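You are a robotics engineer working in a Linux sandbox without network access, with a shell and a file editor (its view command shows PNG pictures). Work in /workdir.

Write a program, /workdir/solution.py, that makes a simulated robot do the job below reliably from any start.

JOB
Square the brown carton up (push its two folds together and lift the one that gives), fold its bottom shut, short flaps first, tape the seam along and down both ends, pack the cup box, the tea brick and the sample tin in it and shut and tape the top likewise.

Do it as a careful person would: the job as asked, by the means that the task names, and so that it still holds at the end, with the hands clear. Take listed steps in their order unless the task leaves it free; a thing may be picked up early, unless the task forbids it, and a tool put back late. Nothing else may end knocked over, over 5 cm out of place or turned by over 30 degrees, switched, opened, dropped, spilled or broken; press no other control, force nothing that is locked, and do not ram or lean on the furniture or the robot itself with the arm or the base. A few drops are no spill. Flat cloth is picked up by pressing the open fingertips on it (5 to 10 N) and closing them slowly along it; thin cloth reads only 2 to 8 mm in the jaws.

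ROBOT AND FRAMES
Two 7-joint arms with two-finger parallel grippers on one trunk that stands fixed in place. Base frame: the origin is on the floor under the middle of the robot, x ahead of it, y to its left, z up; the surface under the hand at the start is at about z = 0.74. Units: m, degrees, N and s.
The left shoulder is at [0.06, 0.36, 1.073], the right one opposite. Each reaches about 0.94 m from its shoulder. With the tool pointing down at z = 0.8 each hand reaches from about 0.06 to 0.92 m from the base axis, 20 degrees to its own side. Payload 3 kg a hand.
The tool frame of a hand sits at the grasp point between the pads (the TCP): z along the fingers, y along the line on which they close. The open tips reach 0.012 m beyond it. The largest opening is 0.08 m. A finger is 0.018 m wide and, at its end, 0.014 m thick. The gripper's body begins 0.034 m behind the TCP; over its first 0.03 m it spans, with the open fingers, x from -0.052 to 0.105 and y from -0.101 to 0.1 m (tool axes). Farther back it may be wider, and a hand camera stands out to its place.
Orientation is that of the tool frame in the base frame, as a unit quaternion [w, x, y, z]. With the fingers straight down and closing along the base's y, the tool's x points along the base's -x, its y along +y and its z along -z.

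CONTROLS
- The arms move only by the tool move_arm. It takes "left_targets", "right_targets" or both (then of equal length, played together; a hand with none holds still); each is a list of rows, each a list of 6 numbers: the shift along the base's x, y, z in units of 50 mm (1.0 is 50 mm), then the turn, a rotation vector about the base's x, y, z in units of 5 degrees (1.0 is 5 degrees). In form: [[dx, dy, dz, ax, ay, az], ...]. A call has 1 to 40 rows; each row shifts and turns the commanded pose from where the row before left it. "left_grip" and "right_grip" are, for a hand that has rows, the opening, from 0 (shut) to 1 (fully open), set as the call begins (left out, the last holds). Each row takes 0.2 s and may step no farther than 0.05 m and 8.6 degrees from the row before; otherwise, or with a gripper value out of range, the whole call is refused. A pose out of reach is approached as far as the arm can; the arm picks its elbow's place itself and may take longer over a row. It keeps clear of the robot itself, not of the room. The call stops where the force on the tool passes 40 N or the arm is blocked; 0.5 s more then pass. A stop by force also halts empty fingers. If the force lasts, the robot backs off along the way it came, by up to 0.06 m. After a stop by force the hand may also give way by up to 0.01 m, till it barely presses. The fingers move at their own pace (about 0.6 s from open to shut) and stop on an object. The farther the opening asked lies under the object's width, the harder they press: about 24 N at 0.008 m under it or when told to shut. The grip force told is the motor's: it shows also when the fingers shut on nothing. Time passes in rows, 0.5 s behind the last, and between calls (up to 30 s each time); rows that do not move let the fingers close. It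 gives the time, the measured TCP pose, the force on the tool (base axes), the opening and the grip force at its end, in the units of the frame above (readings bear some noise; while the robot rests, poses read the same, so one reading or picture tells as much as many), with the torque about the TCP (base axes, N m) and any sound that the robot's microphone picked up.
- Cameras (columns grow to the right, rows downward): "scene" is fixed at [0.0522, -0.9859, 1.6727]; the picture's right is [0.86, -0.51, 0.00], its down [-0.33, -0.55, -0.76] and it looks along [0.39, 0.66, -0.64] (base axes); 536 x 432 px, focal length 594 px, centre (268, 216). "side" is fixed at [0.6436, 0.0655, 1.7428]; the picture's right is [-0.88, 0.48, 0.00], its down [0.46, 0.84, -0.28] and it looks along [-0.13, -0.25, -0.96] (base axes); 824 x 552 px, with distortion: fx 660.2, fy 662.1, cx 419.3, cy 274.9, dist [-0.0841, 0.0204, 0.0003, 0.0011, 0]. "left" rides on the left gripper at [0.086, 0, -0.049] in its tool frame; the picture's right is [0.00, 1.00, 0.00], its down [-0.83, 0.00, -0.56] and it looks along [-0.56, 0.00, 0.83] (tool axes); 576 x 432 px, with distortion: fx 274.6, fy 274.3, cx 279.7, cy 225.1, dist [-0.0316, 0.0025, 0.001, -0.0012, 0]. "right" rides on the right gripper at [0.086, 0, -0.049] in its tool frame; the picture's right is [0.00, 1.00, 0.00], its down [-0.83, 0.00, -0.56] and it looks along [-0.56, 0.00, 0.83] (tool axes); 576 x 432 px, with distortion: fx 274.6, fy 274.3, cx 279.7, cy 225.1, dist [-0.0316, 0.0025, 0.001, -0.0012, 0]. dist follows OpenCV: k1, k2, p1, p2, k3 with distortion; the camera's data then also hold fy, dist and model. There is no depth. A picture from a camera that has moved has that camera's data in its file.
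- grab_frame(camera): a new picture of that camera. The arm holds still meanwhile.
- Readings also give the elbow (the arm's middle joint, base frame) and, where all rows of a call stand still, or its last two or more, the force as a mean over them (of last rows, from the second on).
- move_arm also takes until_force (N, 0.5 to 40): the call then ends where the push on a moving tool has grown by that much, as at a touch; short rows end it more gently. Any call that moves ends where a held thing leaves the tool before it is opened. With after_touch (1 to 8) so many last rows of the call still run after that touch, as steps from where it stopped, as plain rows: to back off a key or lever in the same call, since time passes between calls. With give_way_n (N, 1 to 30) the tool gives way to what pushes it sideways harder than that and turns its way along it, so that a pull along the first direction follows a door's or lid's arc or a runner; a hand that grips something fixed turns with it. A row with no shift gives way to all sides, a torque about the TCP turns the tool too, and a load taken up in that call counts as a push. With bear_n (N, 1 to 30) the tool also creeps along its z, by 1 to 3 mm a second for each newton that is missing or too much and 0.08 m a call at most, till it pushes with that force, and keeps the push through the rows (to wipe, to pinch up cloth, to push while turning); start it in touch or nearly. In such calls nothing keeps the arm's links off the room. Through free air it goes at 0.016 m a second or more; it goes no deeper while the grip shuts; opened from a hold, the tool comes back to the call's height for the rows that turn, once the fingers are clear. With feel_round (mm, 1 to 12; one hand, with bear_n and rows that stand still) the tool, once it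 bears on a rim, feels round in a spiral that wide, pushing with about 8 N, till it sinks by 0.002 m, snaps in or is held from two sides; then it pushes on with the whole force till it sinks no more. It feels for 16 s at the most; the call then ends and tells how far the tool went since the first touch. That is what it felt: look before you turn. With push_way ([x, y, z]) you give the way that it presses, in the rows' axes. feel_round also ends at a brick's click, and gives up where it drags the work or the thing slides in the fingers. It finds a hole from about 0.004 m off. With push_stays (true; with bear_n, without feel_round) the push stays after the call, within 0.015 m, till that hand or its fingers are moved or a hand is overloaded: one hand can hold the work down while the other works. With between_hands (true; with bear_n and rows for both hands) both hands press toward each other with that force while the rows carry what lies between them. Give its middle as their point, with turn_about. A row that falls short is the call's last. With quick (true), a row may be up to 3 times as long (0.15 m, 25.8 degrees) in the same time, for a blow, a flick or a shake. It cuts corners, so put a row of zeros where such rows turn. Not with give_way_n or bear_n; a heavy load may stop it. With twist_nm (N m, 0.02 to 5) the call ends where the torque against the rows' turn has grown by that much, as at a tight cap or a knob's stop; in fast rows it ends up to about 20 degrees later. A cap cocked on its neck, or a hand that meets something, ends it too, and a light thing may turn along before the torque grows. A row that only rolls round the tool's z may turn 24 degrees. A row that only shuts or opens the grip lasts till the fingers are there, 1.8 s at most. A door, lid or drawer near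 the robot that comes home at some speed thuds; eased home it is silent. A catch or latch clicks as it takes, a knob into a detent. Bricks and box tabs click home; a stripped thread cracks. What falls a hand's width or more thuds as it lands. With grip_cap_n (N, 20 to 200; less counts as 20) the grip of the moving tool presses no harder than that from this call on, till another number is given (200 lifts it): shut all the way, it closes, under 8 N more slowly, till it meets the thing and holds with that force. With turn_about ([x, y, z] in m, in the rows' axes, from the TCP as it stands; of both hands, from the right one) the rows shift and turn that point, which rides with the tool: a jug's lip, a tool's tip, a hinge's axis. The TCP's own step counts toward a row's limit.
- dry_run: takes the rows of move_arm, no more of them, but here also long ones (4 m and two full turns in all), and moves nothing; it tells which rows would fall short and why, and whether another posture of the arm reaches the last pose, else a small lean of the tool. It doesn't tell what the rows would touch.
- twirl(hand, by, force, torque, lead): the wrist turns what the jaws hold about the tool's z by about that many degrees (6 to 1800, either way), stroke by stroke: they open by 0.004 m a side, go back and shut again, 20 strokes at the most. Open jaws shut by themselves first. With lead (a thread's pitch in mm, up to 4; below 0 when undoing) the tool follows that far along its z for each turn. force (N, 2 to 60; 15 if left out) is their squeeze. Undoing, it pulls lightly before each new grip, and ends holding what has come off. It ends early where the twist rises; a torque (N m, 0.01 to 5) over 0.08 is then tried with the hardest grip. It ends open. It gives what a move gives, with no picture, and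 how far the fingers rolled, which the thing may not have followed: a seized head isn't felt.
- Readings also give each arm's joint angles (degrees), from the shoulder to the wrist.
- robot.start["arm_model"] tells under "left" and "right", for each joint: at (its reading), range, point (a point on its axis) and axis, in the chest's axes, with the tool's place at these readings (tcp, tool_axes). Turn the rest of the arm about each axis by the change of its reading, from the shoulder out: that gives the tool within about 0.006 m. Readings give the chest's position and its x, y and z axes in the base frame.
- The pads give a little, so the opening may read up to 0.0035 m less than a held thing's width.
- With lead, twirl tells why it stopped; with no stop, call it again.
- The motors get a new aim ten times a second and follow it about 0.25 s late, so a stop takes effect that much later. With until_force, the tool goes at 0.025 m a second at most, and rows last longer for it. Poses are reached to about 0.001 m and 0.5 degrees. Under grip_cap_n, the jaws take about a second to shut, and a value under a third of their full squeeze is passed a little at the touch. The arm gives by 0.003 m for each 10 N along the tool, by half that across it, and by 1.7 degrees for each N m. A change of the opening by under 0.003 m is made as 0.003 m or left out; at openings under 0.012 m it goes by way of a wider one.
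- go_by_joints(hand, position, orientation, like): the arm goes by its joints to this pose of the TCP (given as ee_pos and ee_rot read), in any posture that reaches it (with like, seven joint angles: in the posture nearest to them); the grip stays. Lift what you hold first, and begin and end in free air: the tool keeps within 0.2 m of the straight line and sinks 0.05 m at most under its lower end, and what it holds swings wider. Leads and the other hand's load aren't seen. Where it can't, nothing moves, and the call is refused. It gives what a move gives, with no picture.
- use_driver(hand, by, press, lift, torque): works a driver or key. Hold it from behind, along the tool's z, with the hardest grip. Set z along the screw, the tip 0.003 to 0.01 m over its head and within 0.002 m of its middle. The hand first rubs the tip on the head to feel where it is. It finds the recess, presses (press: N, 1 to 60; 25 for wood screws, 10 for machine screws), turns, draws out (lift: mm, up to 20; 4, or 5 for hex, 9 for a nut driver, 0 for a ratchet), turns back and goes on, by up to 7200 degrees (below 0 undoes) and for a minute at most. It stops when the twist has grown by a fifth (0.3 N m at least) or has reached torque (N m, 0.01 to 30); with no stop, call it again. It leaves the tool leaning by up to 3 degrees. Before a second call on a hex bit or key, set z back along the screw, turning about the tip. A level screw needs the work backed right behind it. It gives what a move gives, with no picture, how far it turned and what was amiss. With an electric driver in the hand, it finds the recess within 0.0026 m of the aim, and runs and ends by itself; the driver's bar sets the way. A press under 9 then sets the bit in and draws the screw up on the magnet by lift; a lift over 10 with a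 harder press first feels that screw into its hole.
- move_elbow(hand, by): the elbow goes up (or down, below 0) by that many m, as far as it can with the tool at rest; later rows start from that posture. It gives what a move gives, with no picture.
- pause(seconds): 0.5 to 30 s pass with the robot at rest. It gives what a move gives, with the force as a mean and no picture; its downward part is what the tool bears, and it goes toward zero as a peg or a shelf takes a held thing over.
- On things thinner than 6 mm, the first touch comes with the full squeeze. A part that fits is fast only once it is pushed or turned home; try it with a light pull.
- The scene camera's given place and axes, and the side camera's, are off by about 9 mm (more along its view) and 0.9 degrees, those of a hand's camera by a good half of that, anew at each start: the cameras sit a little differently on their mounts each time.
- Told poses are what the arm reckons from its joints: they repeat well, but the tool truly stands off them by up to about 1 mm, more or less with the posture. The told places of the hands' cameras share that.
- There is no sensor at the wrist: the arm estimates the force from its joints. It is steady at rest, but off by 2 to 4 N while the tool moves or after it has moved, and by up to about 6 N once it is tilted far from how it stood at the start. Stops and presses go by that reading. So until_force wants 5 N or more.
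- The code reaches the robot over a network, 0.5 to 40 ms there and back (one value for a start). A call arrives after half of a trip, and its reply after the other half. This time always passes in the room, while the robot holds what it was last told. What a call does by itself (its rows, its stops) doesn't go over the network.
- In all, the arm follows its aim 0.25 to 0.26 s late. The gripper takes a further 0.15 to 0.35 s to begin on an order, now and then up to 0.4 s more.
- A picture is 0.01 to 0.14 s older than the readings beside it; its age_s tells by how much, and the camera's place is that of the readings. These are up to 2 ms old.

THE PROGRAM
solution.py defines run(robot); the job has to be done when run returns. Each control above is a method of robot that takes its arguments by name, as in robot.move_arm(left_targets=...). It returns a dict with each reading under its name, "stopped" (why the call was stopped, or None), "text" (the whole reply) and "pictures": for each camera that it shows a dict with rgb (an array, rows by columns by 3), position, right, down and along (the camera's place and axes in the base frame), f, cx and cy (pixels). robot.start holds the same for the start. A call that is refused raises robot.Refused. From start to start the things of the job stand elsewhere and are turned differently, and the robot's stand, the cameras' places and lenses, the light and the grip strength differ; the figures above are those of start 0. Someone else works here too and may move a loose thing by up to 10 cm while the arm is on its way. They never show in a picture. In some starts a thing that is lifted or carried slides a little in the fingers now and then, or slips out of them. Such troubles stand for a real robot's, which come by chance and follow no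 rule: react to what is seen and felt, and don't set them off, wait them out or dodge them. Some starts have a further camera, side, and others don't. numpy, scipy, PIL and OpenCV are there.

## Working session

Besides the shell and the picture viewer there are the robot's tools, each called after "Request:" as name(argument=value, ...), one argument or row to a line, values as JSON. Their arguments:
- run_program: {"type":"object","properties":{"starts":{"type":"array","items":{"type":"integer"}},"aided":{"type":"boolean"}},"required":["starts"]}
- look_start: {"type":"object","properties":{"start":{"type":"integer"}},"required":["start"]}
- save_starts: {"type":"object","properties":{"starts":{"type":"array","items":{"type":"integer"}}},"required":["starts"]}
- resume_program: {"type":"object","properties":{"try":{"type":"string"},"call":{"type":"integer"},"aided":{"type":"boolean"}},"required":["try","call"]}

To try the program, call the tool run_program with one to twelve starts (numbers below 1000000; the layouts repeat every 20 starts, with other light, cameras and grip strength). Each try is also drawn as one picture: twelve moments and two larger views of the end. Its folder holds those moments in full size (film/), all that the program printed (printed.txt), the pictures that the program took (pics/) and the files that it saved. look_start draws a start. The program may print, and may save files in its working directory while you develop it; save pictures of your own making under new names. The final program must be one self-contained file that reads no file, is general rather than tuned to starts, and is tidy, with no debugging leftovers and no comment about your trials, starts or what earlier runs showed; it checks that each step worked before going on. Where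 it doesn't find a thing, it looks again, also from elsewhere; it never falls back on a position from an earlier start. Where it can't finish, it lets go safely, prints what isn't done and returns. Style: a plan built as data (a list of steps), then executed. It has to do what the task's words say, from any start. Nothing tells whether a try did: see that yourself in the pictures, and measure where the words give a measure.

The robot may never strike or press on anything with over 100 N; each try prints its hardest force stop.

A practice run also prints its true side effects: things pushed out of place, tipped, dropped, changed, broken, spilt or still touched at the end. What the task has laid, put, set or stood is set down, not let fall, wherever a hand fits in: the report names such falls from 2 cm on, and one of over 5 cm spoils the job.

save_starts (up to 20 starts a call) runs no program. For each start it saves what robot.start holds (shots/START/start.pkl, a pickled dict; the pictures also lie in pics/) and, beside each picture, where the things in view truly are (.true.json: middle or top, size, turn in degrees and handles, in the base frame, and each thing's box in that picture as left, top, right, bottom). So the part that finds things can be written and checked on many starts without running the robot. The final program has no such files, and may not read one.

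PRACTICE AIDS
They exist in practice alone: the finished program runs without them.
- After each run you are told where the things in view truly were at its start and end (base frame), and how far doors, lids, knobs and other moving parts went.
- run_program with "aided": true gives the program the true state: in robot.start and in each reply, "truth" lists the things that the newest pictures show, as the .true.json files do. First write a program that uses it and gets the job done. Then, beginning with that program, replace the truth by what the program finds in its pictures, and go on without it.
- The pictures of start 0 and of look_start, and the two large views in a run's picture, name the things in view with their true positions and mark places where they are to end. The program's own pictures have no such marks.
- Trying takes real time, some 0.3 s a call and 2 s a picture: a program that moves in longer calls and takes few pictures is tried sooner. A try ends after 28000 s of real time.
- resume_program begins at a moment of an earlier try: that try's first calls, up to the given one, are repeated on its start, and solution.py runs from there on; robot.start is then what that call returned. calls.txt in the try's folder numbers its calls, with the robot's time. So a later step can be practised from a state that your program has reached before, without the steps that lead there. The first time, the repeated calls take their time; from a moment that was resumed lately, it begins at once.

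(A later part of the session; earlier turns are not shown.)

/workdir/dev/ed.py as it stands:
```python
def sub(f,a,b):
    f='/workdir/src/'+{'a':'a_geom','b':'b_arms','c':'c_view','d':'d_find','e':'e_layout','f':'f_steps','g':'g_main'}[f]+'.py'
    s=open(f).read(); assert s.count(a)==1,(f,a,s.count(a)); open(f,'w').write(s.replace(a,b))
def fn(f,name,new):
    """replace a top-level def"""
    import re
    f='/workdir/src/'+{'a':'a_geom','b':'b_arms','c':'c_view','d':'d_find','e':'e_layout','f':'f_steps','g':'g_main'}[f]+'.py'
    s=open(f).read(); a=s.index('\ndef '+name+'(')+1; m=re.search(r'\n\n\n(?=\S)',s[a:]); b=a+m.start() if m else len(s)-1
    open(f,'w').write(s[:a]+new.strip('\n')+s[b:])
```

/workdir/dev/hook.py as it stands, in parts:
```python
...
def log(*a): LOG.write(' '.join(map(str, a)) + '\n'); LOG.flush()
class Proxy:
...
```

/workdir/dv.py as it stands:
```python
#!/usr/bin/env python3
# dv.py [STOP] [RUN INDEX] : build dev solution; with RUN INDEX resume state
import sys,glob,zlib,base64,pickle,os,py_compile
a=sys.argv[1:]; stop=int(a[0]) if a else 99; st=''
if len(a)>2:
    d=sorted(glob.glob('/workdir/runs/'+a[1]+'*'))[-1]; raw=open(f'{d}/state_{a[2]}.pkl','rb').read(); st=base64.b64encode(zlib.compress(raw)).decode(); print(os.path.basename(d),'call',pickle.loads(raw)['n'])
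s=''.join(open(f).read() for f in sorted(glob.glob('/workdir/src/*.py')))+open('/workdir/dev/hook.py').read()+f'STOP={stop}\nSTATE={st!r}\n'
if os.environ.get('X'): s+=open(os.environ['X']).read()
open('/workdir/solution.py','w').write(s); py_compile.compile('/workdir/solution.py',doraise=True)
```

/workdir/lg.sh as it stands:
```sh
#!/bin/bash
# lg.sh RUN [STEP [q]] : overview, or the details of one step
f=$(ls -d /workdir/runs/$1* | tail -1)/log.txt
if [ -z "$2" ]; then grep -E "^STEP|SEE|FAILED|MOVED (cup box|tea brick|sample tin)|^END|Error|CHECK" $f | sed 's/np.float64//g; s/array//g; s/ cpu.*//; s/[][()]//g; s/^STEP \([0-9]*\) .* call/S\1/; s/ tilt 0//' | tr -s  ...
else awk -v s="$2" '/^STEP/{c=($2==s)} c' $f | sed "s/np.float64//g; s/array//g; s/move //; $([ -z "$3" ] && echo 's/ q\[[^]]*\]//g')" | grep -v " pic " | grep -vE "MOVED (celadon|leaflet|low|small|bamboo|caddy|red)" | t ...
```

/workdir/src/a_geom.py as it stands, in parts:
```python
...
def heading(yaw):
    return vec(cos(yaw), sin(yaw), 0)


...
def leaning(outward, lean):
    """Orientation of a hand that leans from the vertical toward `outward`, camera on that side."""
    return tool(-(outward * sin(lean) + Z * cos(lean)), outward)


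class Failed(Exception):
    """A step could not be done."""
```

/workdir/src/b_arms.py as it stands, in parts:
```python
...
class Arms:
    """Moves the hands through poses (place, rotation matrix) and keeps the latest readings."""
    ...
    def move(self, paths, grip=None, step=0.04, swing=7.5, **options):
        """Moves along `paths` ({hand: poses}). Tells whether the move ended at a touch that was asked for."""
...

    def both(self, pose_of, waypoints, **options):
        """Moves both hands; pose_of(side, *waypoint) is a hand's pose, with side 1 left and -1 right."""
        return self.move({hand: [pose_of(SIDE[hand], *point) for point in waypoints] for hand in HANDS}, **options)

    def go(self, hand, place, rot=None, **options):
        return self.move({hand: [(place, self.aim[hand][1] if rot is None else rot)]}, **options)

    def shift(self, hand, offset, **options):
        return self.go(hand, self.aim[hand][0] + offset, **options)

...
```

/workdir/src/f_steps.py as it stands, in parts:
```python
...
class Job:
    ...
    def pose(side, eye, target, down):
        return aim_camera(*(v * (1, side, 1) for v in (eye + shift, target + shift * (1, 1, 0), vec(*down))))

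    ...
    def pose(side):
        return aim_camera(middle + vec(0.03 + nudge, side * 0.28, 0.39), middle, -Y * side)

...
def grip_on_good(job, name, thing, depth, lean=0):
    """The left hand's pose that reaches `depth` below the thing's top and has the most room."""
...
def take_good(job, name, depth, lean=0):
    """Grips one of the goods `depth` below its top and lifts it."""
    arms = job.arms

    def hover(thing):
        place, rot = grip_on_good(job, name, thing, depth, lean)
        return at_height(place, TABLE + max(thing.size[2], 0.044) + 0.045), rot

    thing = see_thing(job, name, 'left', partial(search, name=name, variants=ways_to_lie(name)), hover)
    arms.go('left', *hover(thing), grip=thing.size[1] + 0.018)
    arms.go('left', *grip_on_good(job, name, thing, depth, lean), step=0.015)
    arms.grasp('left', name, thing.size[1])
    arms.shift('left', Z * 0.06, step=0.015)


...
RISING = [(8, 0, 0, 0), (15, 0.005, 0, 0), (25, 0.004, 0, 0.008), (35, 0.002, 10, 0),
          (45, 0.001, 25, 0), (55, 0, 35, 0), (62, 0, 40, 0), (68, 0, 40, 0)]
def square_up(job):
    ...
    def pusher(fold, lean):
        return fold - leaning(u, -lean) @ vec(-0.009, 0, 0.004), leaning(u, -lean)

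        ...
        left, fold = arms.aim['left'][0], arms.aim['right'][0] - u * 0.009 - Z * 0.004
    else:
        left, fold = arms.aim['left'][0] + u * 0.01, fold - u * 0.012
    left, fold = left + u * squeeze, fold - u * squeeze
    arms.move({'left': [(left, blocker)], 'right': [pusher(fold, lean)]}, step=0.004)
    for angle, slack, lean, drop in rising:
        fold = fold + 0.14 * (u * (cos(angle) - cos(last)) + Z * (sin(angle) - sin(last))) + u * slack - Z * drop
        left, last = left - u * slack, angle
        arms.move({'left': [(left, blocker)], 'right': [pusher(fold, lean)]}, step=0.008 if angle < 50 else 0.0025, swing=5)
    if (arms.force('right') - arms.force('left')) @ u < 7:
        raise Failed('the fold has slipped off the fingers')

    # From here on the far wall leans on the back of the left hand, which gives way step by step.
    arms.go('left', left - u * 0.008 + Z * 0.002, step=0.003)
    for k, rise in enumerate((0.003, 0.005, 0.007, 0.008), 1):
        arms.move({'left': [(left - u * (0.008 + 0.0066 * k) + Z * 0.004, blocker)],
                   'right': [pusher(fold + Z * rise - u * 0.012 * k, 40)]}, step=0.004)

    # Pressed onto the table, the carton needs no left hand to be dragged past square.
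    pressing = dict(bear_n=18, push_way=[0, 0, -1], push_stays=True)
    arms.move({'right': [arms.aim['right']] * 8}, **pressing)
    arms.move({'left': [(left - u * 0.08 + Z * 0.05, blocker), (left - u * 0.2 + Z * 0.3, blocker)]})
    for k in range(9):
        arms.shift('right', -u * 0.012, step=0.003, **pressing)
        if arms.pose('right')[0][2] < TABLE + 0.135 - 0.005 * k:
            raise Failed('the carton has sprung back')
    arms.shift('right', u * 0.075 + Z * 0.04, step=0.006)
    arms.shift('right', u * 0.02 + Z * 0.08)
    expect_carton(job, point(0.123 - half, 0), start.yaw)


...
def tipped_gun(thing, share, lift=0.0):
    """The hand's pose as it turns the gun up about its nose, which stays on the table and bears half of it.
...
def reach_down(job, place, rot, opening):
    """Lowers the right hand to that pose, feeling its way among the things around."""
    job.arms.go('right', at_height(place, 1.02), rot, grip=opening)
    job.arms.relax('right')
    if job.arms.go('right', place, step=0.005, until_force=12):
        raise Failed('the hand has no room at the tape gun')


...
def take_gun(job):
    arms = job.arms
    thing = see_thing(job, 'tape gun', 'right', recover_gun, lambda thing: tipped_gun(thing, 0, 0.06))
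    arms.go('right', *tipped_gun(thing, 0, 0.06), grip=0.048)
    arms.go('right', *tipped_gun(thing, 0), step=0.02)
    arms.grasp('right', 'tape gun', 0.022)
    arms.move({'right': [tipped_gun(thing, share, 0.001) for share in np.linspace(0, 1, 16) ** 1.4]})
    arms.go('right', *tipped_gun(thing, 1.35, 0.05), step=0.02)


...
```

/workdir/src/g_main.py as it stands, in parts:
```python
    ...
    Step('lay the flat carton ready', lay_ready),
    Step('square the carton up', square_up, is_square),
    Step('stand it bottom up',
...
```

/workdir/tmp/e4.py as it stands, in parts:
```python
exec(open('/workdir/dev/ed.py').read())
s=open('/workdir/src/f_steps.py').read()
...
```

```bash
cd /workdir && ./lg.sh 069_start44 | cut -c1-600 | head -12; ./lg.sh 069_start44 1 | head -90
```

```text
S0 0 t=0
S1 12 t=9 | MOVED cup box 0.354 0.088 0.762 0.354 0.108 0.762 -163.0 0 | MOVED cup box 0.354 0.108 0.762 0.354 0.118 0.762 -163.0 0 | SEE cup box q0.76 err -1.3 -27. 2.1 | MOVED cup box 0.354 0.118 0.762 0.353 0.154 0.762 -164.0 0 | FAILED stopped in row 5 left hand: the force on the tool passed its limit at 40 N the readings are from after | FAILED check
S1 21 t=26 | SEE cup box q0.78 err -1.1 -0.7 0.2 | SEE tea brick q0.94 err 0.3 -0.8 -0.0 | SEE sample tin q0.88 err -0.1 -1.1 -18.7
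S2 76 t=106 | SEE carton 0.468 -0.234 -61.9 q0.98 err -0.4, 0.7, 0.1 rw=2 | SEE carton 0.499 -0.107 -88.8 q0.98 err 0.8, 0.5, 0.2 rw=2
S3 89 t=126 | SEE carton 0.495 -0.052 -88.4 q0.92 88. err -1.1, 67.2, 0.6 rw=86
S4 125 t=180 | SEE carton 0.503 -0.058 -90.3 q0.91 1. 1. -1. -2. -1. err 1.7, -0.2, 0.0 rw=88
S5 135 t=199 | SEE carton 0.503 -0.057 -89.9 q0.92 0. 0. -1. err 1.1, 0.3, -0.2 lbf=90 rbf=90 rw=89
S6 144 t=226 | SEE carton 0.503 -0.061 0.1 q0.91 3. 1. -0. err 0.1, 0.2, 0.1 lbf=90 rbf=90 rw=87
S7 153 t=243 | SEE carton 0.503 -0.062 -0.1 q0.89 3. 56. 46. err 0.8, 0.5, -0.1 bbf=50 fbf=50 lbf=90 rbf=90 rw=87
S8 162 t=269 | SEE carton 0.487 -0.033 27.1 q0.89 2. 50. 51. err -0.1, -0.6, 0.2 bbf=50 fbf=50 lbf=90 rbf=90 rw=87
S9 170 t=282 | SEE tape gun q0.90 err -0.5 -0.8 0.1 | CHECK handle 20.0 | SEE carton 0.486 -0.030 27.5 q0.86 2. 79. 78. err -0.9, 1.2, 0.4 bbf=90 fbf=90 lbf=90 rbf=90 rw=87 | CHECK tape 71 71 72 73 73 73 71 71 71 70 72 71 72 72 72 75 72 42 37 14 14 12 12 11 15 13 13 14 5 0 | CHECK tape 69 69 71 72 71 71 71 71 72 72 72 72 72 73 72 74 66 55 74 59 55 51 49 45 43 41 34 15 1 0
STEP 1 make room for the carton call 12 t=9
 .13 16s l[0.354 0.088 1. ] F[1 1 1] g80 
 MOVED cup box [0.354 0.088 0.762] [0.354 0.108 0.762] -163.0 0
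 .14 17s l[0.354 0.088 0.83 ] F[0 0 1] g80 
 MOVED cup box [0.354 0.108 0.762] [0.354 0.118 0.762] -163.0 0
 locate blue 0.3527 0.0910 19.1 q0.76 []
 SEE cup box q0.76 err [ -1.3 -27. ] 2.1 tilt 0
 MOVED cup box [0.354 0.118 0.762] [0.353 0.154 0.762] -164.0 0
 .16 19s l[0.352 0.091 0.83 ] F[ 0 -1 1] g72 
 .17 20s l[0.352 0.091 0.796] F[0 0 1] g72 row 5 (left hand): the force on the tool passed its limit a 
 FAILED stopped in row 5 (left hand): the force on the tool passed its limit at 40 N (the readings are from after the stop); the commanded pose is now the measured one
 .18 22s l[0.352 0.091 0.796] F[1 0 1] g80 
 .19 24s l[0.352 0.091 1. ] F[1 1 1] g80 
 .20 25s r[ 0.59 -0.312 1.149] F[-1 0 -1] g80 
 .21 26s r[ 0.59 -0.312 1.2 ] F[1 2 1] g80 
 FAILED check
STEP 1 make room for the carton call 21 t=26
 .22 27s l[0.353 0.09 0.999] F[1 1 2] g80 
 .23 28s l[0.352 0.091 0.829] F[1 0 1] g80 
 locate blue 0.3464 0.1536 16.1 q0.46 []
 .25 30s l[0.352 0.092 1.05 ] F[1 1 0] g80 
 .26 35s l[0.455 0.364 1.133] F[ 1 -1 1] g80 r[ 0.453 -0.365 1.134] F[ 2 0 -1] g80 
 .29 37s l[0.451 0.177 1.093] F[-1 0 0] g80 r[ 0.451 -0.178 1.093] F[1 0 1] g80 
 .32 40s l[0.556 0.345 1.096] F[0 0 1] g80 r[ 0.556 -0.347 1.098] F[-1 0 -1] g80 
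 .35 43s l[0.638 0.258 1.101] F[1 0 0] g80 r[ 0.639 -0.26 1.101] F[-1 1 0] g80 
 locate blue 0.3529 0.1537 16.3 q0.90 []
 .38 46s l[0.353 0.152 0.997] F[0 0 2] g80 
 .39 48s l[0.353 0.152 0.828] F[1 0 2] g80 
 locate blue 0.3519 0.1543 16.2 q0.78 []
 SEE cup box q0.78 err [-1.1 -0.7] 0.2 tilt 0
 .41 50s l[0.352 0.153 0.827] F[2 0 1] g72 
 .42 51s l[0.352 0.153 0.766] F[0 0 1] g72 
 .43 53s l[0.352 0.153 0.766] F[0 0 1] g52 
 .44 54s paus l[0.352 0.153 0.766] F[0 0 1] g52 r[ 0.638 -0.26 1.101] F[0 3 0] g80 
 .45 55s l[0.352 0.154 0.826] F[ 0 -1 -1] g52 
 .46 58s l[0.656 0.21 0.826] F[ 0 -1 0] g52 
 .47 59s l[0.656 0.21 0.788] F[ 0 0 -1] g52 
 .48 62s l[0.657 0.21 0.766] F[1 0 1] g52 row 9 (left hand): the force on the tool changed by as much 
 .49 63s l[0.657 0.21 0.766] F[0 0 1] g66 
 .50 64s l[0.655 0.212 0.9 ] F[0 0 0] g66 
 .51 67s l[0.479 0.022 0.9 ] F[1 1 0] g66 
 .52 68s l[0.479 0.022 0.83 ] F[1 0 0] g80 
 locate cream 0.4783 0.0222 61.0 q0.94 []
 SEE tea brick q0.94 err [ 0.3 -0.8] -0.0 tilt 0
 .54 69s l[0.479 0.023 0.829] F[1 0 0] g69 
 .55 71s l[0.479 0.022 0.758] F[ 1 -1 2] g69 
 .56 73s l[0.478 0.023 0.758] F[0 0 2] g52 
 .57 74s paus l[0.478 0.023 0.758] F[0 0 2] g52 r[ 0.638 -0.26 1.101] F[-1 1 1] g80 
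 .58 75s l[0.478 0.023 0.818] F[ 2 -1 -1] g52 
 .59 79s l[0.408 0.213 0.818] F[ 1 0 -1] g52 
 .60 80s l[0.408 0.213 0.78 ] F[ 0 1 -2] g52 
 .61 82s l[0.407 0.213 0.758] F[1 1 0] g52 row 9 (left hand): the force on the tool changed by as much 
 .62 84s l[0.407 0.213 0.758] F[1 1 1] g64 
 .63 85s l[0.408 0.212 0.9 ] F[0 0 0] g64 
 .64 88s l[0.59 0.125 0.9 ] F[1 0 1] g64 
 .65 89s l[0.59 0.125 0.829] F[1 0 0] g80 
 locate green 0.5889 0.1249 10.3 q0.88 []
 SEE sample tin q0.88 err [-0.1 -1.1] -18.7 tilt 0
 .67 91s l[0.589 0.124 0.829] F[2 0 0] g73 
 .68 93s l[0.589 0.124 0.769] F[ 0 -1 1] g73 
 .69 95s l[0.589 0.125 0.768] F[0 0 0] g54 
 .70 96s paus l[0.589 0.125 0.768] F[0 0 0] g54 r[ 0.638 -0.26 1.101] F[ 0 0 -1] g80 
 .71 97s l[0.589 0.124 0.828] F[ 2 -1 -2] g54 
 .72 99s l[0.72 0.12 0.828] F[0 0 0] g54 
 .73 100s l[0.72 0.12 0.79] F[ 0 0 -1] g54 
 .74 103s l[0.721 0.12 0.767] F[1 0 1] g54 row 9 (left hand): the force on the tool changed by as much 
 .75 104s l[0.721 0.12 0.767] F[1 0 1] g67 
 .76 106s l[0.719 0.12 0.9 ] F[1 0 1] g67 
```

```bash
cd /workdir && for s in 44 53 54 56 57 58 59; do echo == $s; ./lg.sh 069_start$s 3 q | sed -n 12,16p; done; for s in 42 50; do echo == $s; ./lg.sh 063_start$s 3 q | grep -E "rw=(5|6)[0-9]|FAILED|row" | head -12; done; ls runs/069_start41/film
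```

```text
== 44
 .100 143s l[0.495 0.084 0.753] F[0 7 2] g48 q[ 33 31 1 133 18 14 -73] r[ 0.501 -0.236 0.851] F[ 2 -5 4] g48 q[ 34 13 -12 138 -32 42 -43] rw=41 
 .101 146s l[0.495 0.084 0.753] F[1 8 2] g48 q[ 33 31 1 133 18 14 -73] r[ 0.501 -0.217 0.868] F[ 1 -6 4] g48 q[ 38 15 -11 132 -35 55 -37] rw=51 
 .102 148s l[0.495 0.085 0.753] F[ 0 11 2] g48 q[ 31 31 2 133 19 13 -74] r[ 0.501 -0.203 0.877] F[ 0 -10 2] g48 q[ 41 17 -10 129 -36 62 -35] rw=57 
 .103 150s l[0.495 0.088 0.754] F[-2 20 4] g48 q[ 29 30 4 134 20 12 -76] r[ 0.501 -0.192 0.883] F[ 0 -17 7] g48 q[ 41 17 -10 128 -35 64 -35] rw=62 
 .104 151s l[0.495 0.091 0.757] F[1 7 3] g48 q[ 30 30 2 134 19 13 -75] rw=64 
== 53
 .68 96s l[ 0.508 -0.032 0.753] F[0 4 0] g48 q[ 43 38 -2 117 14 22 -63] r[ 0.498 -0.351 0.852] F[ 0 -7 2] g48 q[ 15 9 -8 144 -41 37 -47] rw=42 
 .69 99s l[ 0.508 -0.032 0.753] F[-1 6 2] g48 q[ 43 38 -2 117 14 22 -63] r[ 0.498 -0.332 0.868] F[-1 -9 4] g48 q[ 20 10 -6 141 -45 50 -39] rw=52 
 .70 101s l[ 0.508 -0.031 0.753] F[-1 9 1] g48 q[ 42 38 -1 117 15 21 -64] r[ 0.499 -0.318 0.877] F[ 0 -13 2] g48 q[ 22 11 -5 138 -46 57 -36] rw=58 
 .71 103s l[ 0.509 -0.028 0.755] F[-4 19 8] g48 q[ 40 38 0 118 16 20 -65] r[ 0.499 -0.308 0.883] F[ -1 -18 6] g48 q[ 23 11 -4 137 -45 58 -36] rw=63 
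 .72 104s l[ 0.509 -0.024 0.757] F[0 6 2] g48 q[ 41 37 0 118 15 21 -64] 
== 54
 .71 102s l[0.509 0.091 0.753] F[-1 6 3] g48 q[ 20 32 9 131 2 15 -65] r[ 0.497 -0.228 0.851] F[-3 -9 5] g48 q[ 26 14 -3 137 -32 45 -40] rw=41 
 .72 105s l[0.509 0.091 0.753] F[-2 8 2] g48 q[ 20 32 9 131 2 14 -65] r[ 0.498 -0.209 0.868] F[ 0 -9 7] g48 q[ 30 16 -2 131 -35 58 -34] rw=51 
 .73 107s l[0.509 0.091 0.753] F[-2 10 3] g48 q[ 19 32 10 132 2 14 -66] r[ 0.499 -0.196 0.877] F[ -2 -11 5] g48 q[ 32 18 -1 127 -36 65 -33] rw=58 
 .74 109s l[0.51 0.094 0.755] F[-3 19 5] g48 q[ 17 32 12 132 3 13 -68] r[ 0.499 -0.185 0.883] F[ -2 -16 7] g48 q[ 33 18 0 126 -35 67 -33] rw=62 
 .75 110s l[0.51 0.098 0.756] F[-1 6 4] g48 q[ 18 31 11 132 2 14 -67] rw=64 
== 56
 .74 108s l[0.497 0.019 0.753] F[-1 7 2] g48 q[ 30 34 7 126 3 17 -59] r[ 0.485 -0.301 0.851] F[ 1 -8 4] g48 q[ 25 9 -11 144 -36 40 -43] rw=41 
 .75 111s l[0.497 0.019 0.753] F[-1 8 3] g48 q[ 30 34 7 126 3 17 -59] r[ 0.486 -0.282 0.867] F[ 1 -10 7] g48 q[ 30 11 -9 139 -40 53 -37] rw=51 
 .76 113s l[0.498 0.02 0.754] F[ 0 10 2] g48 q[ 29 34 8 126 4 16 -60] r[ 0.486 -0.267 0.878] F[ 2 -11 6] g48 q[ 32 12 -8 136 -40 60 -34] rw=58 
 .77 115s l[0.498 0.023 0.755] F[-4 18 5] g48 q[ 27 34 10 127 5 15 -61] r[ 0.487 -0.257 0.883] F[ 0 -18 8] g48 q[ 33 12 -7 135 -39 61 -34] rw=63 
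 .78 116s l[0.498 0.026 0.757] F[0 6 3] g48 q[ 28 34 8 127 4 16 -61] 
== 57
 .70 103s l[0.498 0.05 0.753] F[-1 8 1] g48 q[ 25 33 9 129 0 15 -57] r[ 0.504 -0.27 0.851] F[ 1 -10 6] g48 q[ 29 12 -12 140 -34 41 -45] rw=41 
 .71 106s l[0.498 0.05 0.753] F[-1 8 1] g48 q[ 25 33 9 129 0 15 -57] r[ 0.504 -0.25 0.869] F[ 1 -8 8] g48 q[ 34 14 -11 135 -38 54 -38] rw=51 
 .72 108s l[0.499 0.051 0.753] F[-1 11 1] g48 q[ 24 33 10 130 1 14 -58] r[ 0.504 -0.237 0.877] F[ -1 -13 7] g48 q[ 36 15 -10 132 -39 60 -36] rw=58 
 .73 110s l[0.499 0.054 0.755] F[-3 20 4] g48 q[ 22 33 11 130 2 13 -60] r[ 0.504 -0.227 0.883] F[ 2 -18 8] g48 q[ 37 15 -9 131 -38 62 -36] rw=62 
 .74 111s l[0.499 0.057 0.756] F[0 5 4] g48 q[ 22 32 10 131 1 14 -59] rw=64 
== 58
 .67 88s l[0.436 0.018 0.753] F[-1 8 2] g48 q[ 40 30 3 135 14 12 -61] r[ 0.431 -0.302 0.85 ] F[-1 -9 4] g48 q[ 35 3 -20 154 -40 38 -40] rw=41 
 .68 90s l[0.436 0.019 0.753] F[0 9 2] g48 q[ 40 30 3 135 14 12 -61] r[ 0.431 -0.282 0.868] F[ 0 -9 10] g48 q[ 39 4 -16 149 -41 51 -34] rw=51 
 .69 93s l[0.436 0.019 0.754] F[-1 11 0] g48 q[ 38 30 4 135 14 11 -62] r[ 0.431 -0.269 0.877] F[ -1 -12 7] g48 q[ 41 5 -14 146 -41 58 -31] rw=58 
 .70 94s l[0.437 0.022 0.755] F[-2 19 5] g48 q[ 36 30 6 136 15 9 -64] r[ 0.431 -0.258 0.883] F[ 1 -19 10] g48 q[ 42 5 -13 145 -40 60 -31] rw=62 
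 .71 95s l[0.436 0.026 0.757] F[1 8 4] g48 q[ 37 29 5 136 15 10 -63] rw=64 
== 59
 .75 117s l[0.491 0.091 0.753] F[0 7 3] g47 q[ 24 30 7 135 7 12 -67] r[ 0.485 -0.228 0.851] F[ 1 -6 3] g48 q[ 20 12 3 139 -34 45 -38] rw=41 
 .76 120s l[0.491 0.091 0.753] F[-1 7 3] g47 q[ 24 30 7 135 7 12 -67] r[ 0.485 -0.209 0.868] F[ 1 -6 5] g48 q[ 25 14 4 133 -37 58 -33] rw=51 
 .77 122s l[0.492 0.092 0.753] F[-1 8 2] g48 q[ 23 30 8 135 8 12 -68] r[ 0.486 -0.195 0.878] F[ 2 -10 6] g48 q[ 28 16 5 129 -38 66 -31] rw=57 
 .78 124s l[0.492 0.094 0.755] F[-1 17 4] g48 q[ 21 30 10 135 9 11 -70] r[ 0.485 -0.184 0.883] F[ 2 -16 6] g48 q[ 28 16 6 128 -37 67 -31] rw=62 
 .79 125s l[0.493 0.098 0.757] F[2 4 4] g48 q[ 22 30 9 136 8 12 -69] rw=64 
== 42
 .74 114s l[0.5 0.063 0.754] F[ 0 -2 2] g48 q[ 32 32 3 130 15 15 -71] row 4 (left hand): the force on the tool changed by as much 
 .76 117s r[ 0.497 -0.292 0.761] F[ 1 -2 -1] g48 q[ 8 24 0 146 -1 11 -80] row 9 (right hand): the force on the tool changed by as muc 
 .83 127s l[0.5 0.068 0.753] F[-1 6 2] g48 q[ 32 32 2 130 14 15 -70] r[ 0.497 -0.232 0.868] F[ -2 -10 5] g48 q[ 34 14 -8 134 -36 55 -37] rw=51 
 .84 129s l[0.5 0.068 0.753] F[-1 8 1] g48 q[ 31 32 3 131 15 14 -71] r[ 0.497 -0.218 0.878] F[ -2 -13 6] g48 q[ 36 16 -7 130 -37 62 -34] rw=57 
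 .85 131s l[0.501 0.071 0.755] F[-3 16 6] g48 q[ 29 32 5 131 16 14 -73] r[ 0.497 -0.208 0.883] F[ 0 -19 7] g48 q[ 37 16 -6 129 -36 64 -34] rw=62 
 .86 132s l[0.501 0.074 0.756] F[0 4 8] g48 q[ 29 31 4 131 15 14 -72] rw=64 
 .87 133s l[0.501 0.082 0.759] F[1 3 4] g48 q[ 29 30 3 132 14 15 -72] r[ 0.497 -0.192 0.89 ] F[ -1 -12 14] g48 q[ 38 16 -6 128 -35 66 -34] rw=69 
 FAILED check
 .108 165s l[0.513 0.175 0.753] F[-1 0 4] g48 q[ 19 29 4 137 15 13 -86] row 7 (left hand): the force on the tool changed by as much 
 FAILED check
 .141 215s l[0.515 0.213 0.753] F[ 0 -2 3] g48 q[ 8 28 9 139 10 12 -87] row 8 (left hand): the force on the tool changed by as much 
 .143 218s r[ 0.494 -0.14 0.767] F[ 0 -1 -1] g48 q[ 32 26 -4 138 7 16 -65] row 9 (right hand): the force on the tool changed by as muc 
== 50
 .75 112s l[0.51 0.03 0.753] F[ 1 -1 1] g48 q[ 27 35 8 125 0 17 -55] row 7 (left hand): the force on the tool changed by as much 
 .77 116s r[ 0.519 -0.326 0.76 ] F[0 0 0] g48 q[ 5 25 0 142 1 12 -88] row 8 (right hand): the force on the tool changed by as muc 
 .84 125s l[0.511 0.034 0.753] F[0 6 2] g48 q[ 26 35 8 126 0 17 -56] r[ 0.517 -0.266 0.868] F[ 1 -11 7] g48 q[ 34 15 -13 134 -39 52 -40] rw=51 
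 .85 127s l[0.511 0.035 0.753] F[0 8 2] g48 q[ 25 35 9 126 1 16 -56] r[ 0.517 -0.253 0.877] F[ 1 -13 8] g48 q[ 37 16 -12 131 -40 59 -38] rw=57 
 .86 128s l[0.511 0.036 0.753] F[2 1 2] g48 q[ 24 35 10 126 1 15 -57] r[ 0.517 -0.253 0.878] F[ 1 -4 1] g48 q[ 37 16 -12 131 -40 59 -38] row 3 (left hand): the force on t
 FAILED stopped in row 3 (left hand): the force on the tool passed its limit at 40 N (the readings are from after the stop); the commanded pose is now the measured one
 FAILED check
 .97 146s l[0.511 0.016 0.753] F[2 1 2] g48 q[ 26 36 10 123 -3 18 -51] row 7 (left hand): the force on the tool changed by as much 
 .102 153s l[0.511 0.016 0.753] F[1 9 3] g48 q[ 26 36 10 123 -3 18 -51] r[ 0.521 -0.283 0.867] F[ 0 -11 11] g48 q[ 33 14 -14 135 -40 51 -42] rw=54 
 .103 156s l[0.512 0.017 0.754] F[ 0 15 5] g48 q[ 24 36 11 124 -2 16 -52] r[ 0.519 -0.271 0.875] F[ 3 -15 9] g48 q[ 36 16 -14 132 -41 57 -39] rw=60 
 .104 157s l[0.512 0.02 0.755] F[-4 24 8] g48 q[ 23 36 12 125 -2 15 -54] r[ 0.519 -0.26 0.881] F[ 2 -22 9] g48 q[ 36 15 -13 131 -40 59 -39] rw=65 
00_0s.png
01_16s.png
02_27s.png
03_47s.png
04_61s.png
05_73s.png
06_84s.png
07_96s.png
08_108s.png
09_131s.png
10_148s.png
11_159s.png
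```

```bash
cd /workdir && ./lg.sh 069_start54 3 | sed -n 7,45p; ./lg.sh 063_start42 3 | sed -n 17,32p
```

```text
 .66 97s l[0.509 0.089 0.753] F[-3 30 6] g48 r[ 0.496 -0.269 0.76 ] F[ -3 -30 4] g48 
 .67 98s l[0.509 0.089 0.753] F[-3 30 6] g48 r[ 0.496 -0.267 0.775] F[ -1 -29 2] g48 rw=8 
 .68 99s l[0.509 0.089 0.753] F[-2 17 4] g48 r[ 0.496 -0.264 0.792] F[ -2 -17 3] g48 rw=15 
 .69 100s l[0.509 0.089 0.753] F[-1 11 2] g48 r[ 0.496 -0.259 0.807] F[ -2 -15 1] g48 rw=21 
 .70 101s l[0.509 0.09 0.753] F[-1 9 2] g48 r[ 0.496 -0.245 0.83 ] F[ -1 -11 4] g48 rw=31 
 .71 102s l[0.509 0.091 0.753] F[-1 6 3] g48 r[ 0.497 -0.228 0.851] F[-3 -9 5] g48 rw=41 
 .72 105s l[0.509 0.091 0.753] F[-2 8 2] g48 r[ 0.498 -0.209 0.868] F[ 0 -9 7] g48 rw=51 
 .73 107s l[0.509 0.091 0.753] F[-2 10 3] g48 r[ 0.499 -0.196 0.877] F[ -2 -11 5] g48 rw=58 
 .74 109s l[0.51 0.094 0.755] F[-3 19 5] g48 r[ 0.499 -0.185 0.883] F[ -2 -16 7] g48 rw=62 
 .75 110s l[0.51 0.098 0.756] F[-1 6 4] g48 rw=64 
 .76 111s l[0.51 0.104 0.759] F[0 6 5] g48 r[ 0.5 -0.17 0.889] F[ -2 -12 16] g48 rw=69 
 .77 113s l[0.511 0.111 0.76 ] F[1 7 5] g48 r[ 0.5 -0.157 0.894] F[ -3 -12 18] g48 rw=75 
 .78 114s l[0.51 0.118 0.759] F[1 7 4] g48 r[ 0.501 -0.143 0.896] F[-6 -9 24] g48 rw=80 
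 .79 115s l[0.51 0.124 0.759] F[3 4 4] g48 r[ 0.501 -0.131 0.898] F[-4 -8 20] g48 rw=86 
 .80 118s r[ 0.501 -0.131 0.898] F[-3 -9 17] g48 
 .81 121s l[0.514 0.288 1.053] F[-1 -1 2] g48 
 .82 122s r[ 0.502 -0.116 0.898] F[ 0 -2 18] g48 rw=92 
 .83 123s r[ 0.502 -0.104 0.897] F[-2 -1 19] g48 rw=97 
 .84 124s r[ 0.502 -0.091 0.895] F[-3 0 17] g48 rw=102 
 .85 126s r[ 0.503 -0.079 0.892] F[-2 1 12] g48 rw=107 
 .86 127s r[ 0.503 -0.067 0.888] F[-1 0 12] g48 rw=112 
 .87 128s r[ 0.503 -0.055 0.883] F[-4 2 11] g48 rw=118 
 .88 130s r[ 0.504 -0.044 0.876] F[-3 0 10] g48 rw=123 
 .89 131s r[ 0.504 -0.032 0.867] F[-2 0 3] g48 rw=130 
 .90 132s r[ 0.506 -0.023 0.859] F[-1 -7 16] g48 rw=135 
 .91 136s r[ 0.502 -0.097 0.894] F[1 0 0] g48 rw=107 
 .92 137s r[ 0.501 -0.117 0.973] F[-1 1 0] g48 rw=85 
 .93 139s l[0.53 0.142 1.173] F[1 0 0] g80 r[ 0.527 -0.245 1.169] F[-2 3 2] g80 
 .94 141s go_b l[0.529 0.14 1.173] F[ 1 -1 0] g80 
 locate card 0.5034 -0.0456 -91.5 q0.86 [86.]
 SEE carton 0.503 -0.046 -91.5 q0.86 [86.] err (([-0.1, 63.3]), (0.5)) rw=84 cpu 1.5
 .87 133s l[0.501 0.082 0.759] F[1 3 4] g48 r[ 0.497 -0.192 0.89 ] F[ -1 -12 14] g48 rw=69 
 .88 134s l[0.5 0.089 0.764] F[0 0 1] g48 r[ 0.498 -0.178 0.894] F[ -2 -11 25] g48 rw=75 
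 .89 135s l[0.5 0.097 0.77 ] F[ 2 -1 1] g48 r[ 0.498 -0.164 0.896] F[-1 -7 26] g48 rw=82 
 .90 136s l[0.5 0.106 0.774] F[0 2 1] g48 r[ 0.498 -0.153 0.892] F[-1 -7 16] g48 rw=87 
 .91 139s l[0.5 0.265 1.053] F[ 0 -1 1] g48 rw=47 
 .92 140s r[ 0.497 -0.14 0.866] F[ 1 -2 -1] g48 rw=39 
 .93 142s r[ 0.497 -0.129 0.848] F[-1 0 1] g48 rw=37 
 .94 143s r[ 0.497 -0.117 0.833] F[-1 -2 1] g48 rw=30 
 .95 144s r[ 0.497 -0.104 0.817] F[ 1 -4 1] g48 rw=22 
 .96 145s r[ 0.497 -0.092 0.8 ] F[ 0 -4 2] g48 rw=15 
 .97 147s r[ 0.497 -0.08 0.783] F[-1 -2 0] g48 rw=8 
 .98 148s r[ 0.497 -0.069 0.769] F[ 1 -3 2] g48 rw=2 
 .99 149s r[ 0.499 -0.058 0.766] F[ 3 -8 14] g48 
 .100 151s r[ 0.499 -0.046 0.766] F[-1 -8 14] g48 
 .101 154s r[ 0.497 -0.119 0.801] F[ 0 -1 -2] g48 rw=9 
 .102 155s r[ 0.497 -0.14 0.882] F[-2 0 -1] g48 
```

```bash
cd /workdir && cat > tmp/e.py <<'EOF'
exec(open('/workdir/dev/ed.py').read())
sub('b', '''    def both(self, pose_of''', '''    def persist(self, paths, **options):
        """Moves to one pose for each hand, and goes on when the card's jolt against a hand has stopped it."""
        for _ in range(2):
            with suppress(Failed):
                return self.move(paths, **options)
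        return self.move(paths, **options)

    def feel_to(self, hand, place, rot, trouble):
        """Lowers the hand slowly to a pose that should be free, and gives up at a touch."""
        if self.go(hand, place, rot, step=0.005, until_force=12):
            raise Failed(trouble)

    def both(self, pose_of''')
sub('f', '''    arms.go('left', *grip_on_good(job, name, thing, depth, lean), step=0.015)
''', '''    arms.feel_to('left', *grip_on_good(job, name, thing, depth, lean), f'the {name} is not where it was seen')
''')
sub('f', '''    if job.arms.go('right', place, step=0.005, until_force=12):
        raise Failed('the hand has no room at the tape gun')
''', '''    job.arms.feel_to('right', place, rot, 'the hand has no room at the tape gun')
''')
sub('f', '''    arms.go('right', *tipped_gun(thing, 0), step=0.02)
''', '''    arms.feel_to('right', *tipped_gun(thing, 0), 'the tape gun is not where it was seen')
''')
sub('f', '''        arms.move({'left': [(left, blocker)], 'right': [pusher(fold, lean)]}, step=0.008 if angle < 50''', '''        arms.persist({'left': [(left, blocker)], 'right': [pusher(fold, lean)]}, step=0.008 if angle < 50''')
sub('f', '''enumerate((0.003, 0.005, 0.007, 0.008), 1):
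        arms.move({'left': [(left - u * (0.008 + 0.0066 * k) + Z * 0.004, blocker)],
                   'right': [pusher''', '''enumerate((0.003, 0.005, 0.007, 0.008, 0.008, 0.007), 1):
        arms.persist({'left': [(left - u * (0.008 + 0.0066 * k) + Z * 0.004, blocker)],
                      'right': [pusher''')
sub('f', '''[(left - u * 0.08 + Z * 0.05, blocker), (left - u * 0.2''', '''[(left - u * 0.09 + Z * 0.04, blocker), (left - u * 0.2''')
sub('f', '''    for k in range(9):
        arms.shift('right', -u * 0.012''', '''    for k in range(2, 9):
        arms.shift('right', -u * 0.012''')
sub('g', "square_up, is_square),", "square_up, is_square, tries=5),")
EOF
python3 tmp/e.py; ./dv.py 4 069_start41 3
```

```text
069_start41 call 37
```

Request:
resume_program(
  try="069_start41",
  call=37,
  aided=true,
)

```text
start 41: the program ran to its end; ended at 107 s after 36 calls; force stops 0; side effects: none; picture: runs/070_start41/film.png
truly, at the start (base frame, m): brown carton middle [0.546, -0.034, 0.742], turned -115.0 degrees; cup box middle [0.459, 0.288, 0.762], turned 7.0 degrees; brown carton inside top [0.501, -0.013, 0.813], turned -115.0 degrees; tea brick middle [0.612, 0.247, 0.753], turned 105.0 degrees; sample tin middle [0.501, 0.175, 0.762], turned 63.0 degrees; small caddy middle [0.573, 0.415, 0.765], turned 90.0 degrees; celadon cup middle [0.495, 0.47, 0.755], turned 90.0 degrees; caddy stopper middle [0.573, 0.49, 0.751], turned 90.0 degrees; celadon strainer middle [0.655, 0.445, 0.752], turned 90.0 degrees; brown carton back wall middle [0.488, -0.161, 0.751], turned to 178.0 degrees (shut 90.0, open 0.0); brown carton back bottom flap middle [0.405, -0.123, 0.751], turned to 0.0 degrees (shut 90.0, open 0.0); clay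 lid rest middle [0.42, 0.425, 0.753], turned 90.0 degrees; brown carton front bottom flap middle [0.463, 0.004, 0.742], turned to 0.0 degrees (shut 90.0, open 0.0); brown carton left bottom flap middle [0.479, 0.03, 0.748], turned to 0.0 degrees (shut 90.0, open 0.0); brown carton left wall middle [0.559, -0.007, 0.748], turned to 2.0 degrees (shut 90.0, open 0.0); celadon cup middle [0.495, 0.55, 0.755], turned 90.0 degrees
truly, at the end (base frame, m): brown carton middle [0.505, -0.045, 0.742], turned -92.0 degrees; cup box middle [0.459, 0.288, 0.762], turned 7.0 degrees; brown carton inside top [0.455, -0.043, 0.813], turned -92.0 degrees; tea brick middle [0.612, 0.247, 0.753], turned 105.0 degrees; sample tin middle [0.549, 0.325, 0.762], turned 48.0 degrees; brown carton back wall middle [0.504, -0.052, 0.885], turned to 93.2 degrees (shut 90.0, open 0.0); brown carton back top flap middle [0.596, -0.056, 0.885], turned to 0.0 degrees (shut 90.0, open 0.0); brown carton back bottom flap middle [0.413, -0.049, 0.885], turned to 0.0 degrees (shut 90.0, open 0.0); brown carton right wall middle [0.5, -0.15, 0.813], turned to 86.8 degrees (shut 90.0, open 0.0); brown carton right top flap middle [0.588, -0.154, 0.813], turned to -0.0 degrees (shut 90.0, open 0.0); brown carton left wall middle [0.509, 0.053, 0.814], turned to 86.8 degrees (shut 90.0, open 0.0); brown carton left top flap middle [0.596, 0.05, 0.814], turned to 0.0 degrees (shut 90.0, open 0.0); brown carton right bottom flap middle [0.413, -0.147, 0.813], turned to -0.0 degrees (shut 90.0, open 0.0); brown carton left bottom flap middle [0.421, 0.057, 0.814], turned to 0.0 degrees (shut 90.0, open 0.0); red tape gun middle [0.553, -0.388, 0.769], turned -12.0 degrees
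truly, parts that move: brown carton back wall turns from 90 (shut) to 0 (open) degrees: 178 at the start, 45 to 178 on the way, 93.2 at the end; brown carton back bottom flap turns from 90 (shut) to 0 (open) degrees: 0 at the start, 0 to 0 on the way, 0 at the end; brown carton front bottom flap turns from 90 (shut) to 0 (open) degrees: 0 at the start, 0 to 0.1 on the way, 0.1 at the end; brown carton left bottom flap turns from 90 (shut) to 0 (open) degrees: 0 at the start, 0 to 0 on the way, 0 at the end; brown carton left wall turns from 90 (shut) to 0 (open) degrees: 2 at the start, 2 to 135 on the way, 86.8 at the end; brown carton right bottom flap turns from 90 (shut) to 0 (open) degrees: -0 at the start, -0 to -0 on the way, -0 at the end; brown carton right wall turns from 90 (shut) to 0 (open) degrees: 2 at the start, 2 to 135 on the way, 86.8 at the end; brown carton right top flap turns from 90 (shut) to 0 (open) degrees: -0 at the start, -0 to -0 on the way, -0 at the end
All steps are done.
```

```bash
cd /workdir && ./lg.sh 070 3 | sed -n 12,34p
```

```text
 .48 67s l[0.509 0.09 0.753] F[0 9 1] g48 r[ 0.497 -0.229 0.851] F[ 1 -7 2] g48 rw=41 
 .49 70s l[0.51 0.09 0.753] F[-1 10 1] g48 r[ 0.498 -0.211 0.868] F[ 3 -8 5] g48 rw=51 
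 .50 72s l[0.51 0.091 0.753] F[ 0 11 1] g48 r[ 0.499 -0.197 0.877] F[ 4 -10 3] g48 rw=58 
 .51 74s l[0.51 0.094 0.754] F[-2 18 4] g48 r[ 0.499 -0.186 0.883] F[ 2 -16 6] g48 rw=62 
 .52 75s l[0.511 0.098 0.756] F[0 6 1] g48 rw=64 
 .53 76s l[0.511 0.104 0.759] F[0 5 3] g48 r[ 0.5 -0.171 0.889] F[ 0 -10 16] g48 rw=69 
 .54 78s l[0.511 0.11 0.76 ] F[-1 5 6] g48 r[ 0.5 -0.159 0.893] F[ 0 -9 20] g48 rw=75 
 .55 79s l[0.511 0.117 0.76 ] F[0 6 5] g48 r[ 0.501 -0.145 0.896] F[ 1 -10 22] g48 rw=80 
 .56 80s l[0.512 0.123 0.76 ] F[0 6 6] g48 r[ 0.501 -0.132 0.898] F[ 1 -6 19] g48 rw=85 
 .57 82s l[0.512 0.13 0.759] F[-2 5 4] g48 r[ 0.502 -0.119 0.898] F[ 3 -4 20] g48 rw=91 
 .58 83s l[0.513 0.137 0.758] F[-1 5 2] g48 r[ 0.502 -0.106 0.897] F[ 2 -1 20] g48 rw=96 
 .59 85s r[ 0.502 -0.106 0.897] F[ 5 -1 17] g48 
 .60 88s l[0.517 0.286 1.053] F[ 0 -1 0] g48 
 .61 89s r[ 0.503 -0.092 0.895] F[ 3 4 17] g48 rw=102 
 .62 90s r[ 0.503 -0.08 0.892] F[ 5 4 14] g48 rw=107 
 .63 92s r[ 0.504 -0.068 0.888] F[ 4 5 11] g48 rw=113 
 .64 93s r[ 0.504 -0.056 0.883] F[ 6 4 10] g48 rw=118 
 .65 94s r[ 0.504 -0.045 0.872] F[5 4 5] g48 rw=127 
 .66 96s r[ 0.504 -0.035 0.859] F[3 1 3] g48 rw=135 
 .67 97s r[ 0.506 -0.025 0.859] F[ 3 -7 18] g48 
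 .68 101s r[ 0.501 -0.098 0.892] F[ 3 2 -3] g48 rw=109 
 .69 102s r[ 0.5 -0.119 0.972] F[ 4 3 -2] g48 rw=86 
 .70 104s l[0.531 0.141 1.173] F[ 0 -1 -1] g80 r[ 0.528 -0.243 1.166] F[-1 0 -2] g80 
```

```bash
cd /workdir; cat > tmp/x_spike.py <<'EOF'
_r = np.random.default_rng(1)
RISING[-1:-1] = [row for _ in range(22) for row in ((float(_r.uniform(52, 56)), 0, 35, 0), (float(_r.uniform(62, 66)), 0, 40, 0))]
EOF
X=tmp/x_spike.py ./dv.py 4 069_start41 3
```

```text
069_start41 call 37
```

Request:
resume_program(
  try="069_start41",
  call=37,
  aided=true,
)

```text
start 41: the program ran to its end; ended at 226 s after 80 calls; force stops 0; side effects: none; picture: runs/071_start41/film.png
truly, at the start (base frame, m): brown carton middle [0.546, -0.034, 0.742], turned -115.0 degrees; cup box middle [0.459, 0.288, 0.762], turned 7.0 degrees; brown carton inside top [0.501, -0.013, 0.813], turned -115.0 degrees; tea brick middle [0.612, 0.247, 0.753], turned 105.0 degrees; sample tin middle [0.501, 0.175, 0.762], turned 63.0 degrees; small caddy middle [0.573, 0.415, 0.765], turned 90.0 degrees; celadon cup middle [0.495, 0.47, 0.755], turned 90.0 degrees; caddy stopper middle [0.573, 0.49, 0.751], turned 90.0 degrees; celadon strainer middle [0.655, 0.445, 0.752], turned 90.0 degrees; brown carton back wall middle [0.488, -0.161, 0.751], turned to 178.0 degrees (shut 90.0, open 0.0); brown carton back bottom flap middle [0.405, -0.123, 0.751], turned to 0.0 degrees (shut 90.0, open 0.0); clay lid rest middle [0.42, 0.425, 0.753], turned 90.0 degrees; brown carton front bottom flap middle [0.463, 0.004, 0.742], turned to 0.0 degrees (shut 90.0, open 0.0); brown carton left bottom flap middle [0.479, 0.03, 0.748], turned to 0.0 degrees (shut 90.0, open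 0.0); brown carton left wall middle [0.559, -0.007, 0.748], turned to 2.0 degrees (shut 90.0, open 0.0); celadon cup middle [0.495, 0.55, 0.755], turned 90.0 degrees
truly, at the end (base frame, m): brown carton middle [0.505, -0.043, 0.742], turned -92.0 degrees; cup box middle [0.459, 0.288, 0.762], turned 7.0 degrees; brown carton inside top [0.455, -0.041, 0.813], turned -92.0 degrees; tea brick middle [0.612, 0.247, 0.753], turned 105.0 degrees; sample tin middle [0.549, 0.325, 0.762], turned 48.0 degrees; brown carton back wall middle [0.504, -0.05, 0.885], turned to 93.1 degrees (shut 90.0, open 0.0); brown carton back top flap middle [0.595, -0.054, 0.885], turned to 0.0 degrees (shut 90.0, open 0.0); brown carton back bottom flap middle [0.413, -0.047, 0.885], turned to 0.0 degrees (shut 90.0, open 0.0); brown carton right wall middle [0.5, -0.148, 0.814], turned to 86.9 degrees (shut 90.0, open 0.0); brown carton right top flap middle [0.588, -0.152, 0.813], turned to -0.0 degrees (shut 90.0, open 0.0); brown carton left wall middle [0.508, 0.055, 0.814], turned to 86.9 degrees (shut 90.0, open 0.0); brown carton left top flap middle [0.596, 0.052, 0.814], turned to 0.0 degrees (shut 90.0, open 0.0); brown carton right bottom flap middle [0.413, -0.145, 0.813], turned to -0.0 degrees (shut 90.0, open 0.0); brown carton left bottom flap middle [0.421, 0.059, 0.814], turned to 0.0 degrees (shut 90.0, open 0.0); red tape gun middle [0.553, -0.388, 0.769], turned -12.0 degrees
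truly, parts that move: brown carton back wall turns from 90 (shut) to 0 (open) degrees: 178 at the start, 45 to 178 on the way, 93.1 at the end; brown carton back bottom flap turns from 90 (shut) to 0 (open) degrees: 0 at the start, 0 to 0 on the way, 0 at the end; brown carton front bottom flap turns from 90 (shut) to 0 (open) degrees: 0 at the start, 0 to 0.1 on the way, 0.1 at the end; brown carton left bottom flap turns from 90 (shut) to 0 (open) degrees: 0 at the start, 0 to 0 on the way, 0 at the end; brown carton left wall turns from 90 (shut) to 0 (open) degrees: 2 at the start, 2 to 135 on the way, 86.9 at the end; brown carton right wall turns from 90 (shut) to 0 (open) degrees: 2 at the start, 2 to 135 on the way, 86.9 at the end; brown carton left top flap turns from 90 (shut) to 0 (open) degrees: 0 at the start, 0 to 0 on the way, 0 at the end; brown carton right top flap turns from 90 (shut) to 0 (open) degrees: -0 at the start, -0 to -0 on the way, -0 at the end
All steps are done.
```

```bash
cd /workdir && ./lg.sh 071 3 | grep -B2 -A3 "the force on t" | sed -n 12,60p; ./lg.sh 071 3 | tail -22 | head -14
```

```text
 .97 196s l[0.511 0.104 0.759] F[2 5 4] g48 r[ 0.5 -0.17 0.89] F[ 1 -9 12] g48 rw=70 
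 .98 197s l[0.512 0.11 0.76 ] F[0 6 6] g48 r[ 0.5 -0.158 0.894] F[ 2 -8 16] g48 rw=75 
 .99 199s l[0.512 0.117 0.759] F[-1 6 6] g48 r[ 0.501 -0.145 0.897] F[ 2 -7 19] g48 rw=81 
 .100 200s l[0.512 0.124 0.759] F[0 7 5] g48 r[ 0.501 -0.131 0.898] F[ 1 -6 18] g48 rw=86 
 .101 201s l[0.512 0.13 0.758] F[-1 6 4] g48 r[ 0.502 -0.118 0.898] F[ 2 -3 19] g48 rw=92 
 .102 202s l[0.513 0.137 0.758] F[-2 5 2] g48 r[ 0.502 -0.106 0.897] F[ 2 0 17] g48 rw=97 
 .103 205s r[ 0.503 -0.105 0.897] F[ 2 -1 17] g48 
 .104 208s l[0.518 0.286 1.053] F[0 1 0] g48 
 .105 209s r[ 0.503 -0.092 0.895] F[ 3 2 15] g48 rw=103 
 .106 211s r[ 0.504 -0.079 0.892] F[ 3 4 14] g48 rw=108 
 .107 212s r[ 0.504 -0.067 0.887] F[ 5 5 11] g48 rw=113 
 .108 213s r[ 0.504 -0.055 0.882] F[ 5 5 10] g48 rw=119 
 .109 215s r[ 0.504 -0.044 0.872] F[5 4 5] g48 rw=126 
 .110 216s r[ 0.504 -0.033 0.859] F[1 1 4] g48 rw=135 
```

```bash
cd /workdir && sed -n 48,52p runs/069_start41/calls.txt | cut -c1-300; cat > tmp/x_spike2.py <<'EOF'
def run(robot):
    P = Proxy(robot, 50); arms = Arms(P); log('STEP 3 start', robot.start.get('stopped'), arms.pose('left')[0], arms.pose('right')[0])
    u = heading(-92.2); blocker = leaning(-u, 6); left = arms.pose('left')[0] + u * 0.0045
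    r = arms.pose('right')[0] - u * 0.003; rot = leaning(u, -40)
    for d in ((0.003, 0.001), (0.016, 0.008)):
        try: arms.persist({'left': [(left, blocker)], 'right': [(r - u * d[0] + Z * d[1], rot)]}, step=0.0025, swing=5)
        except Failed as e: log('FAILED', e)
    log('END')
EOF
X=tmp/x_spike2.py ./dv.py 4
```

```text
48 67.6 s move_arm
49 70.3 s move_arm
50 72.5 s move_arm
51 74.1 s move_arm
52 76.6 s move_arm
```

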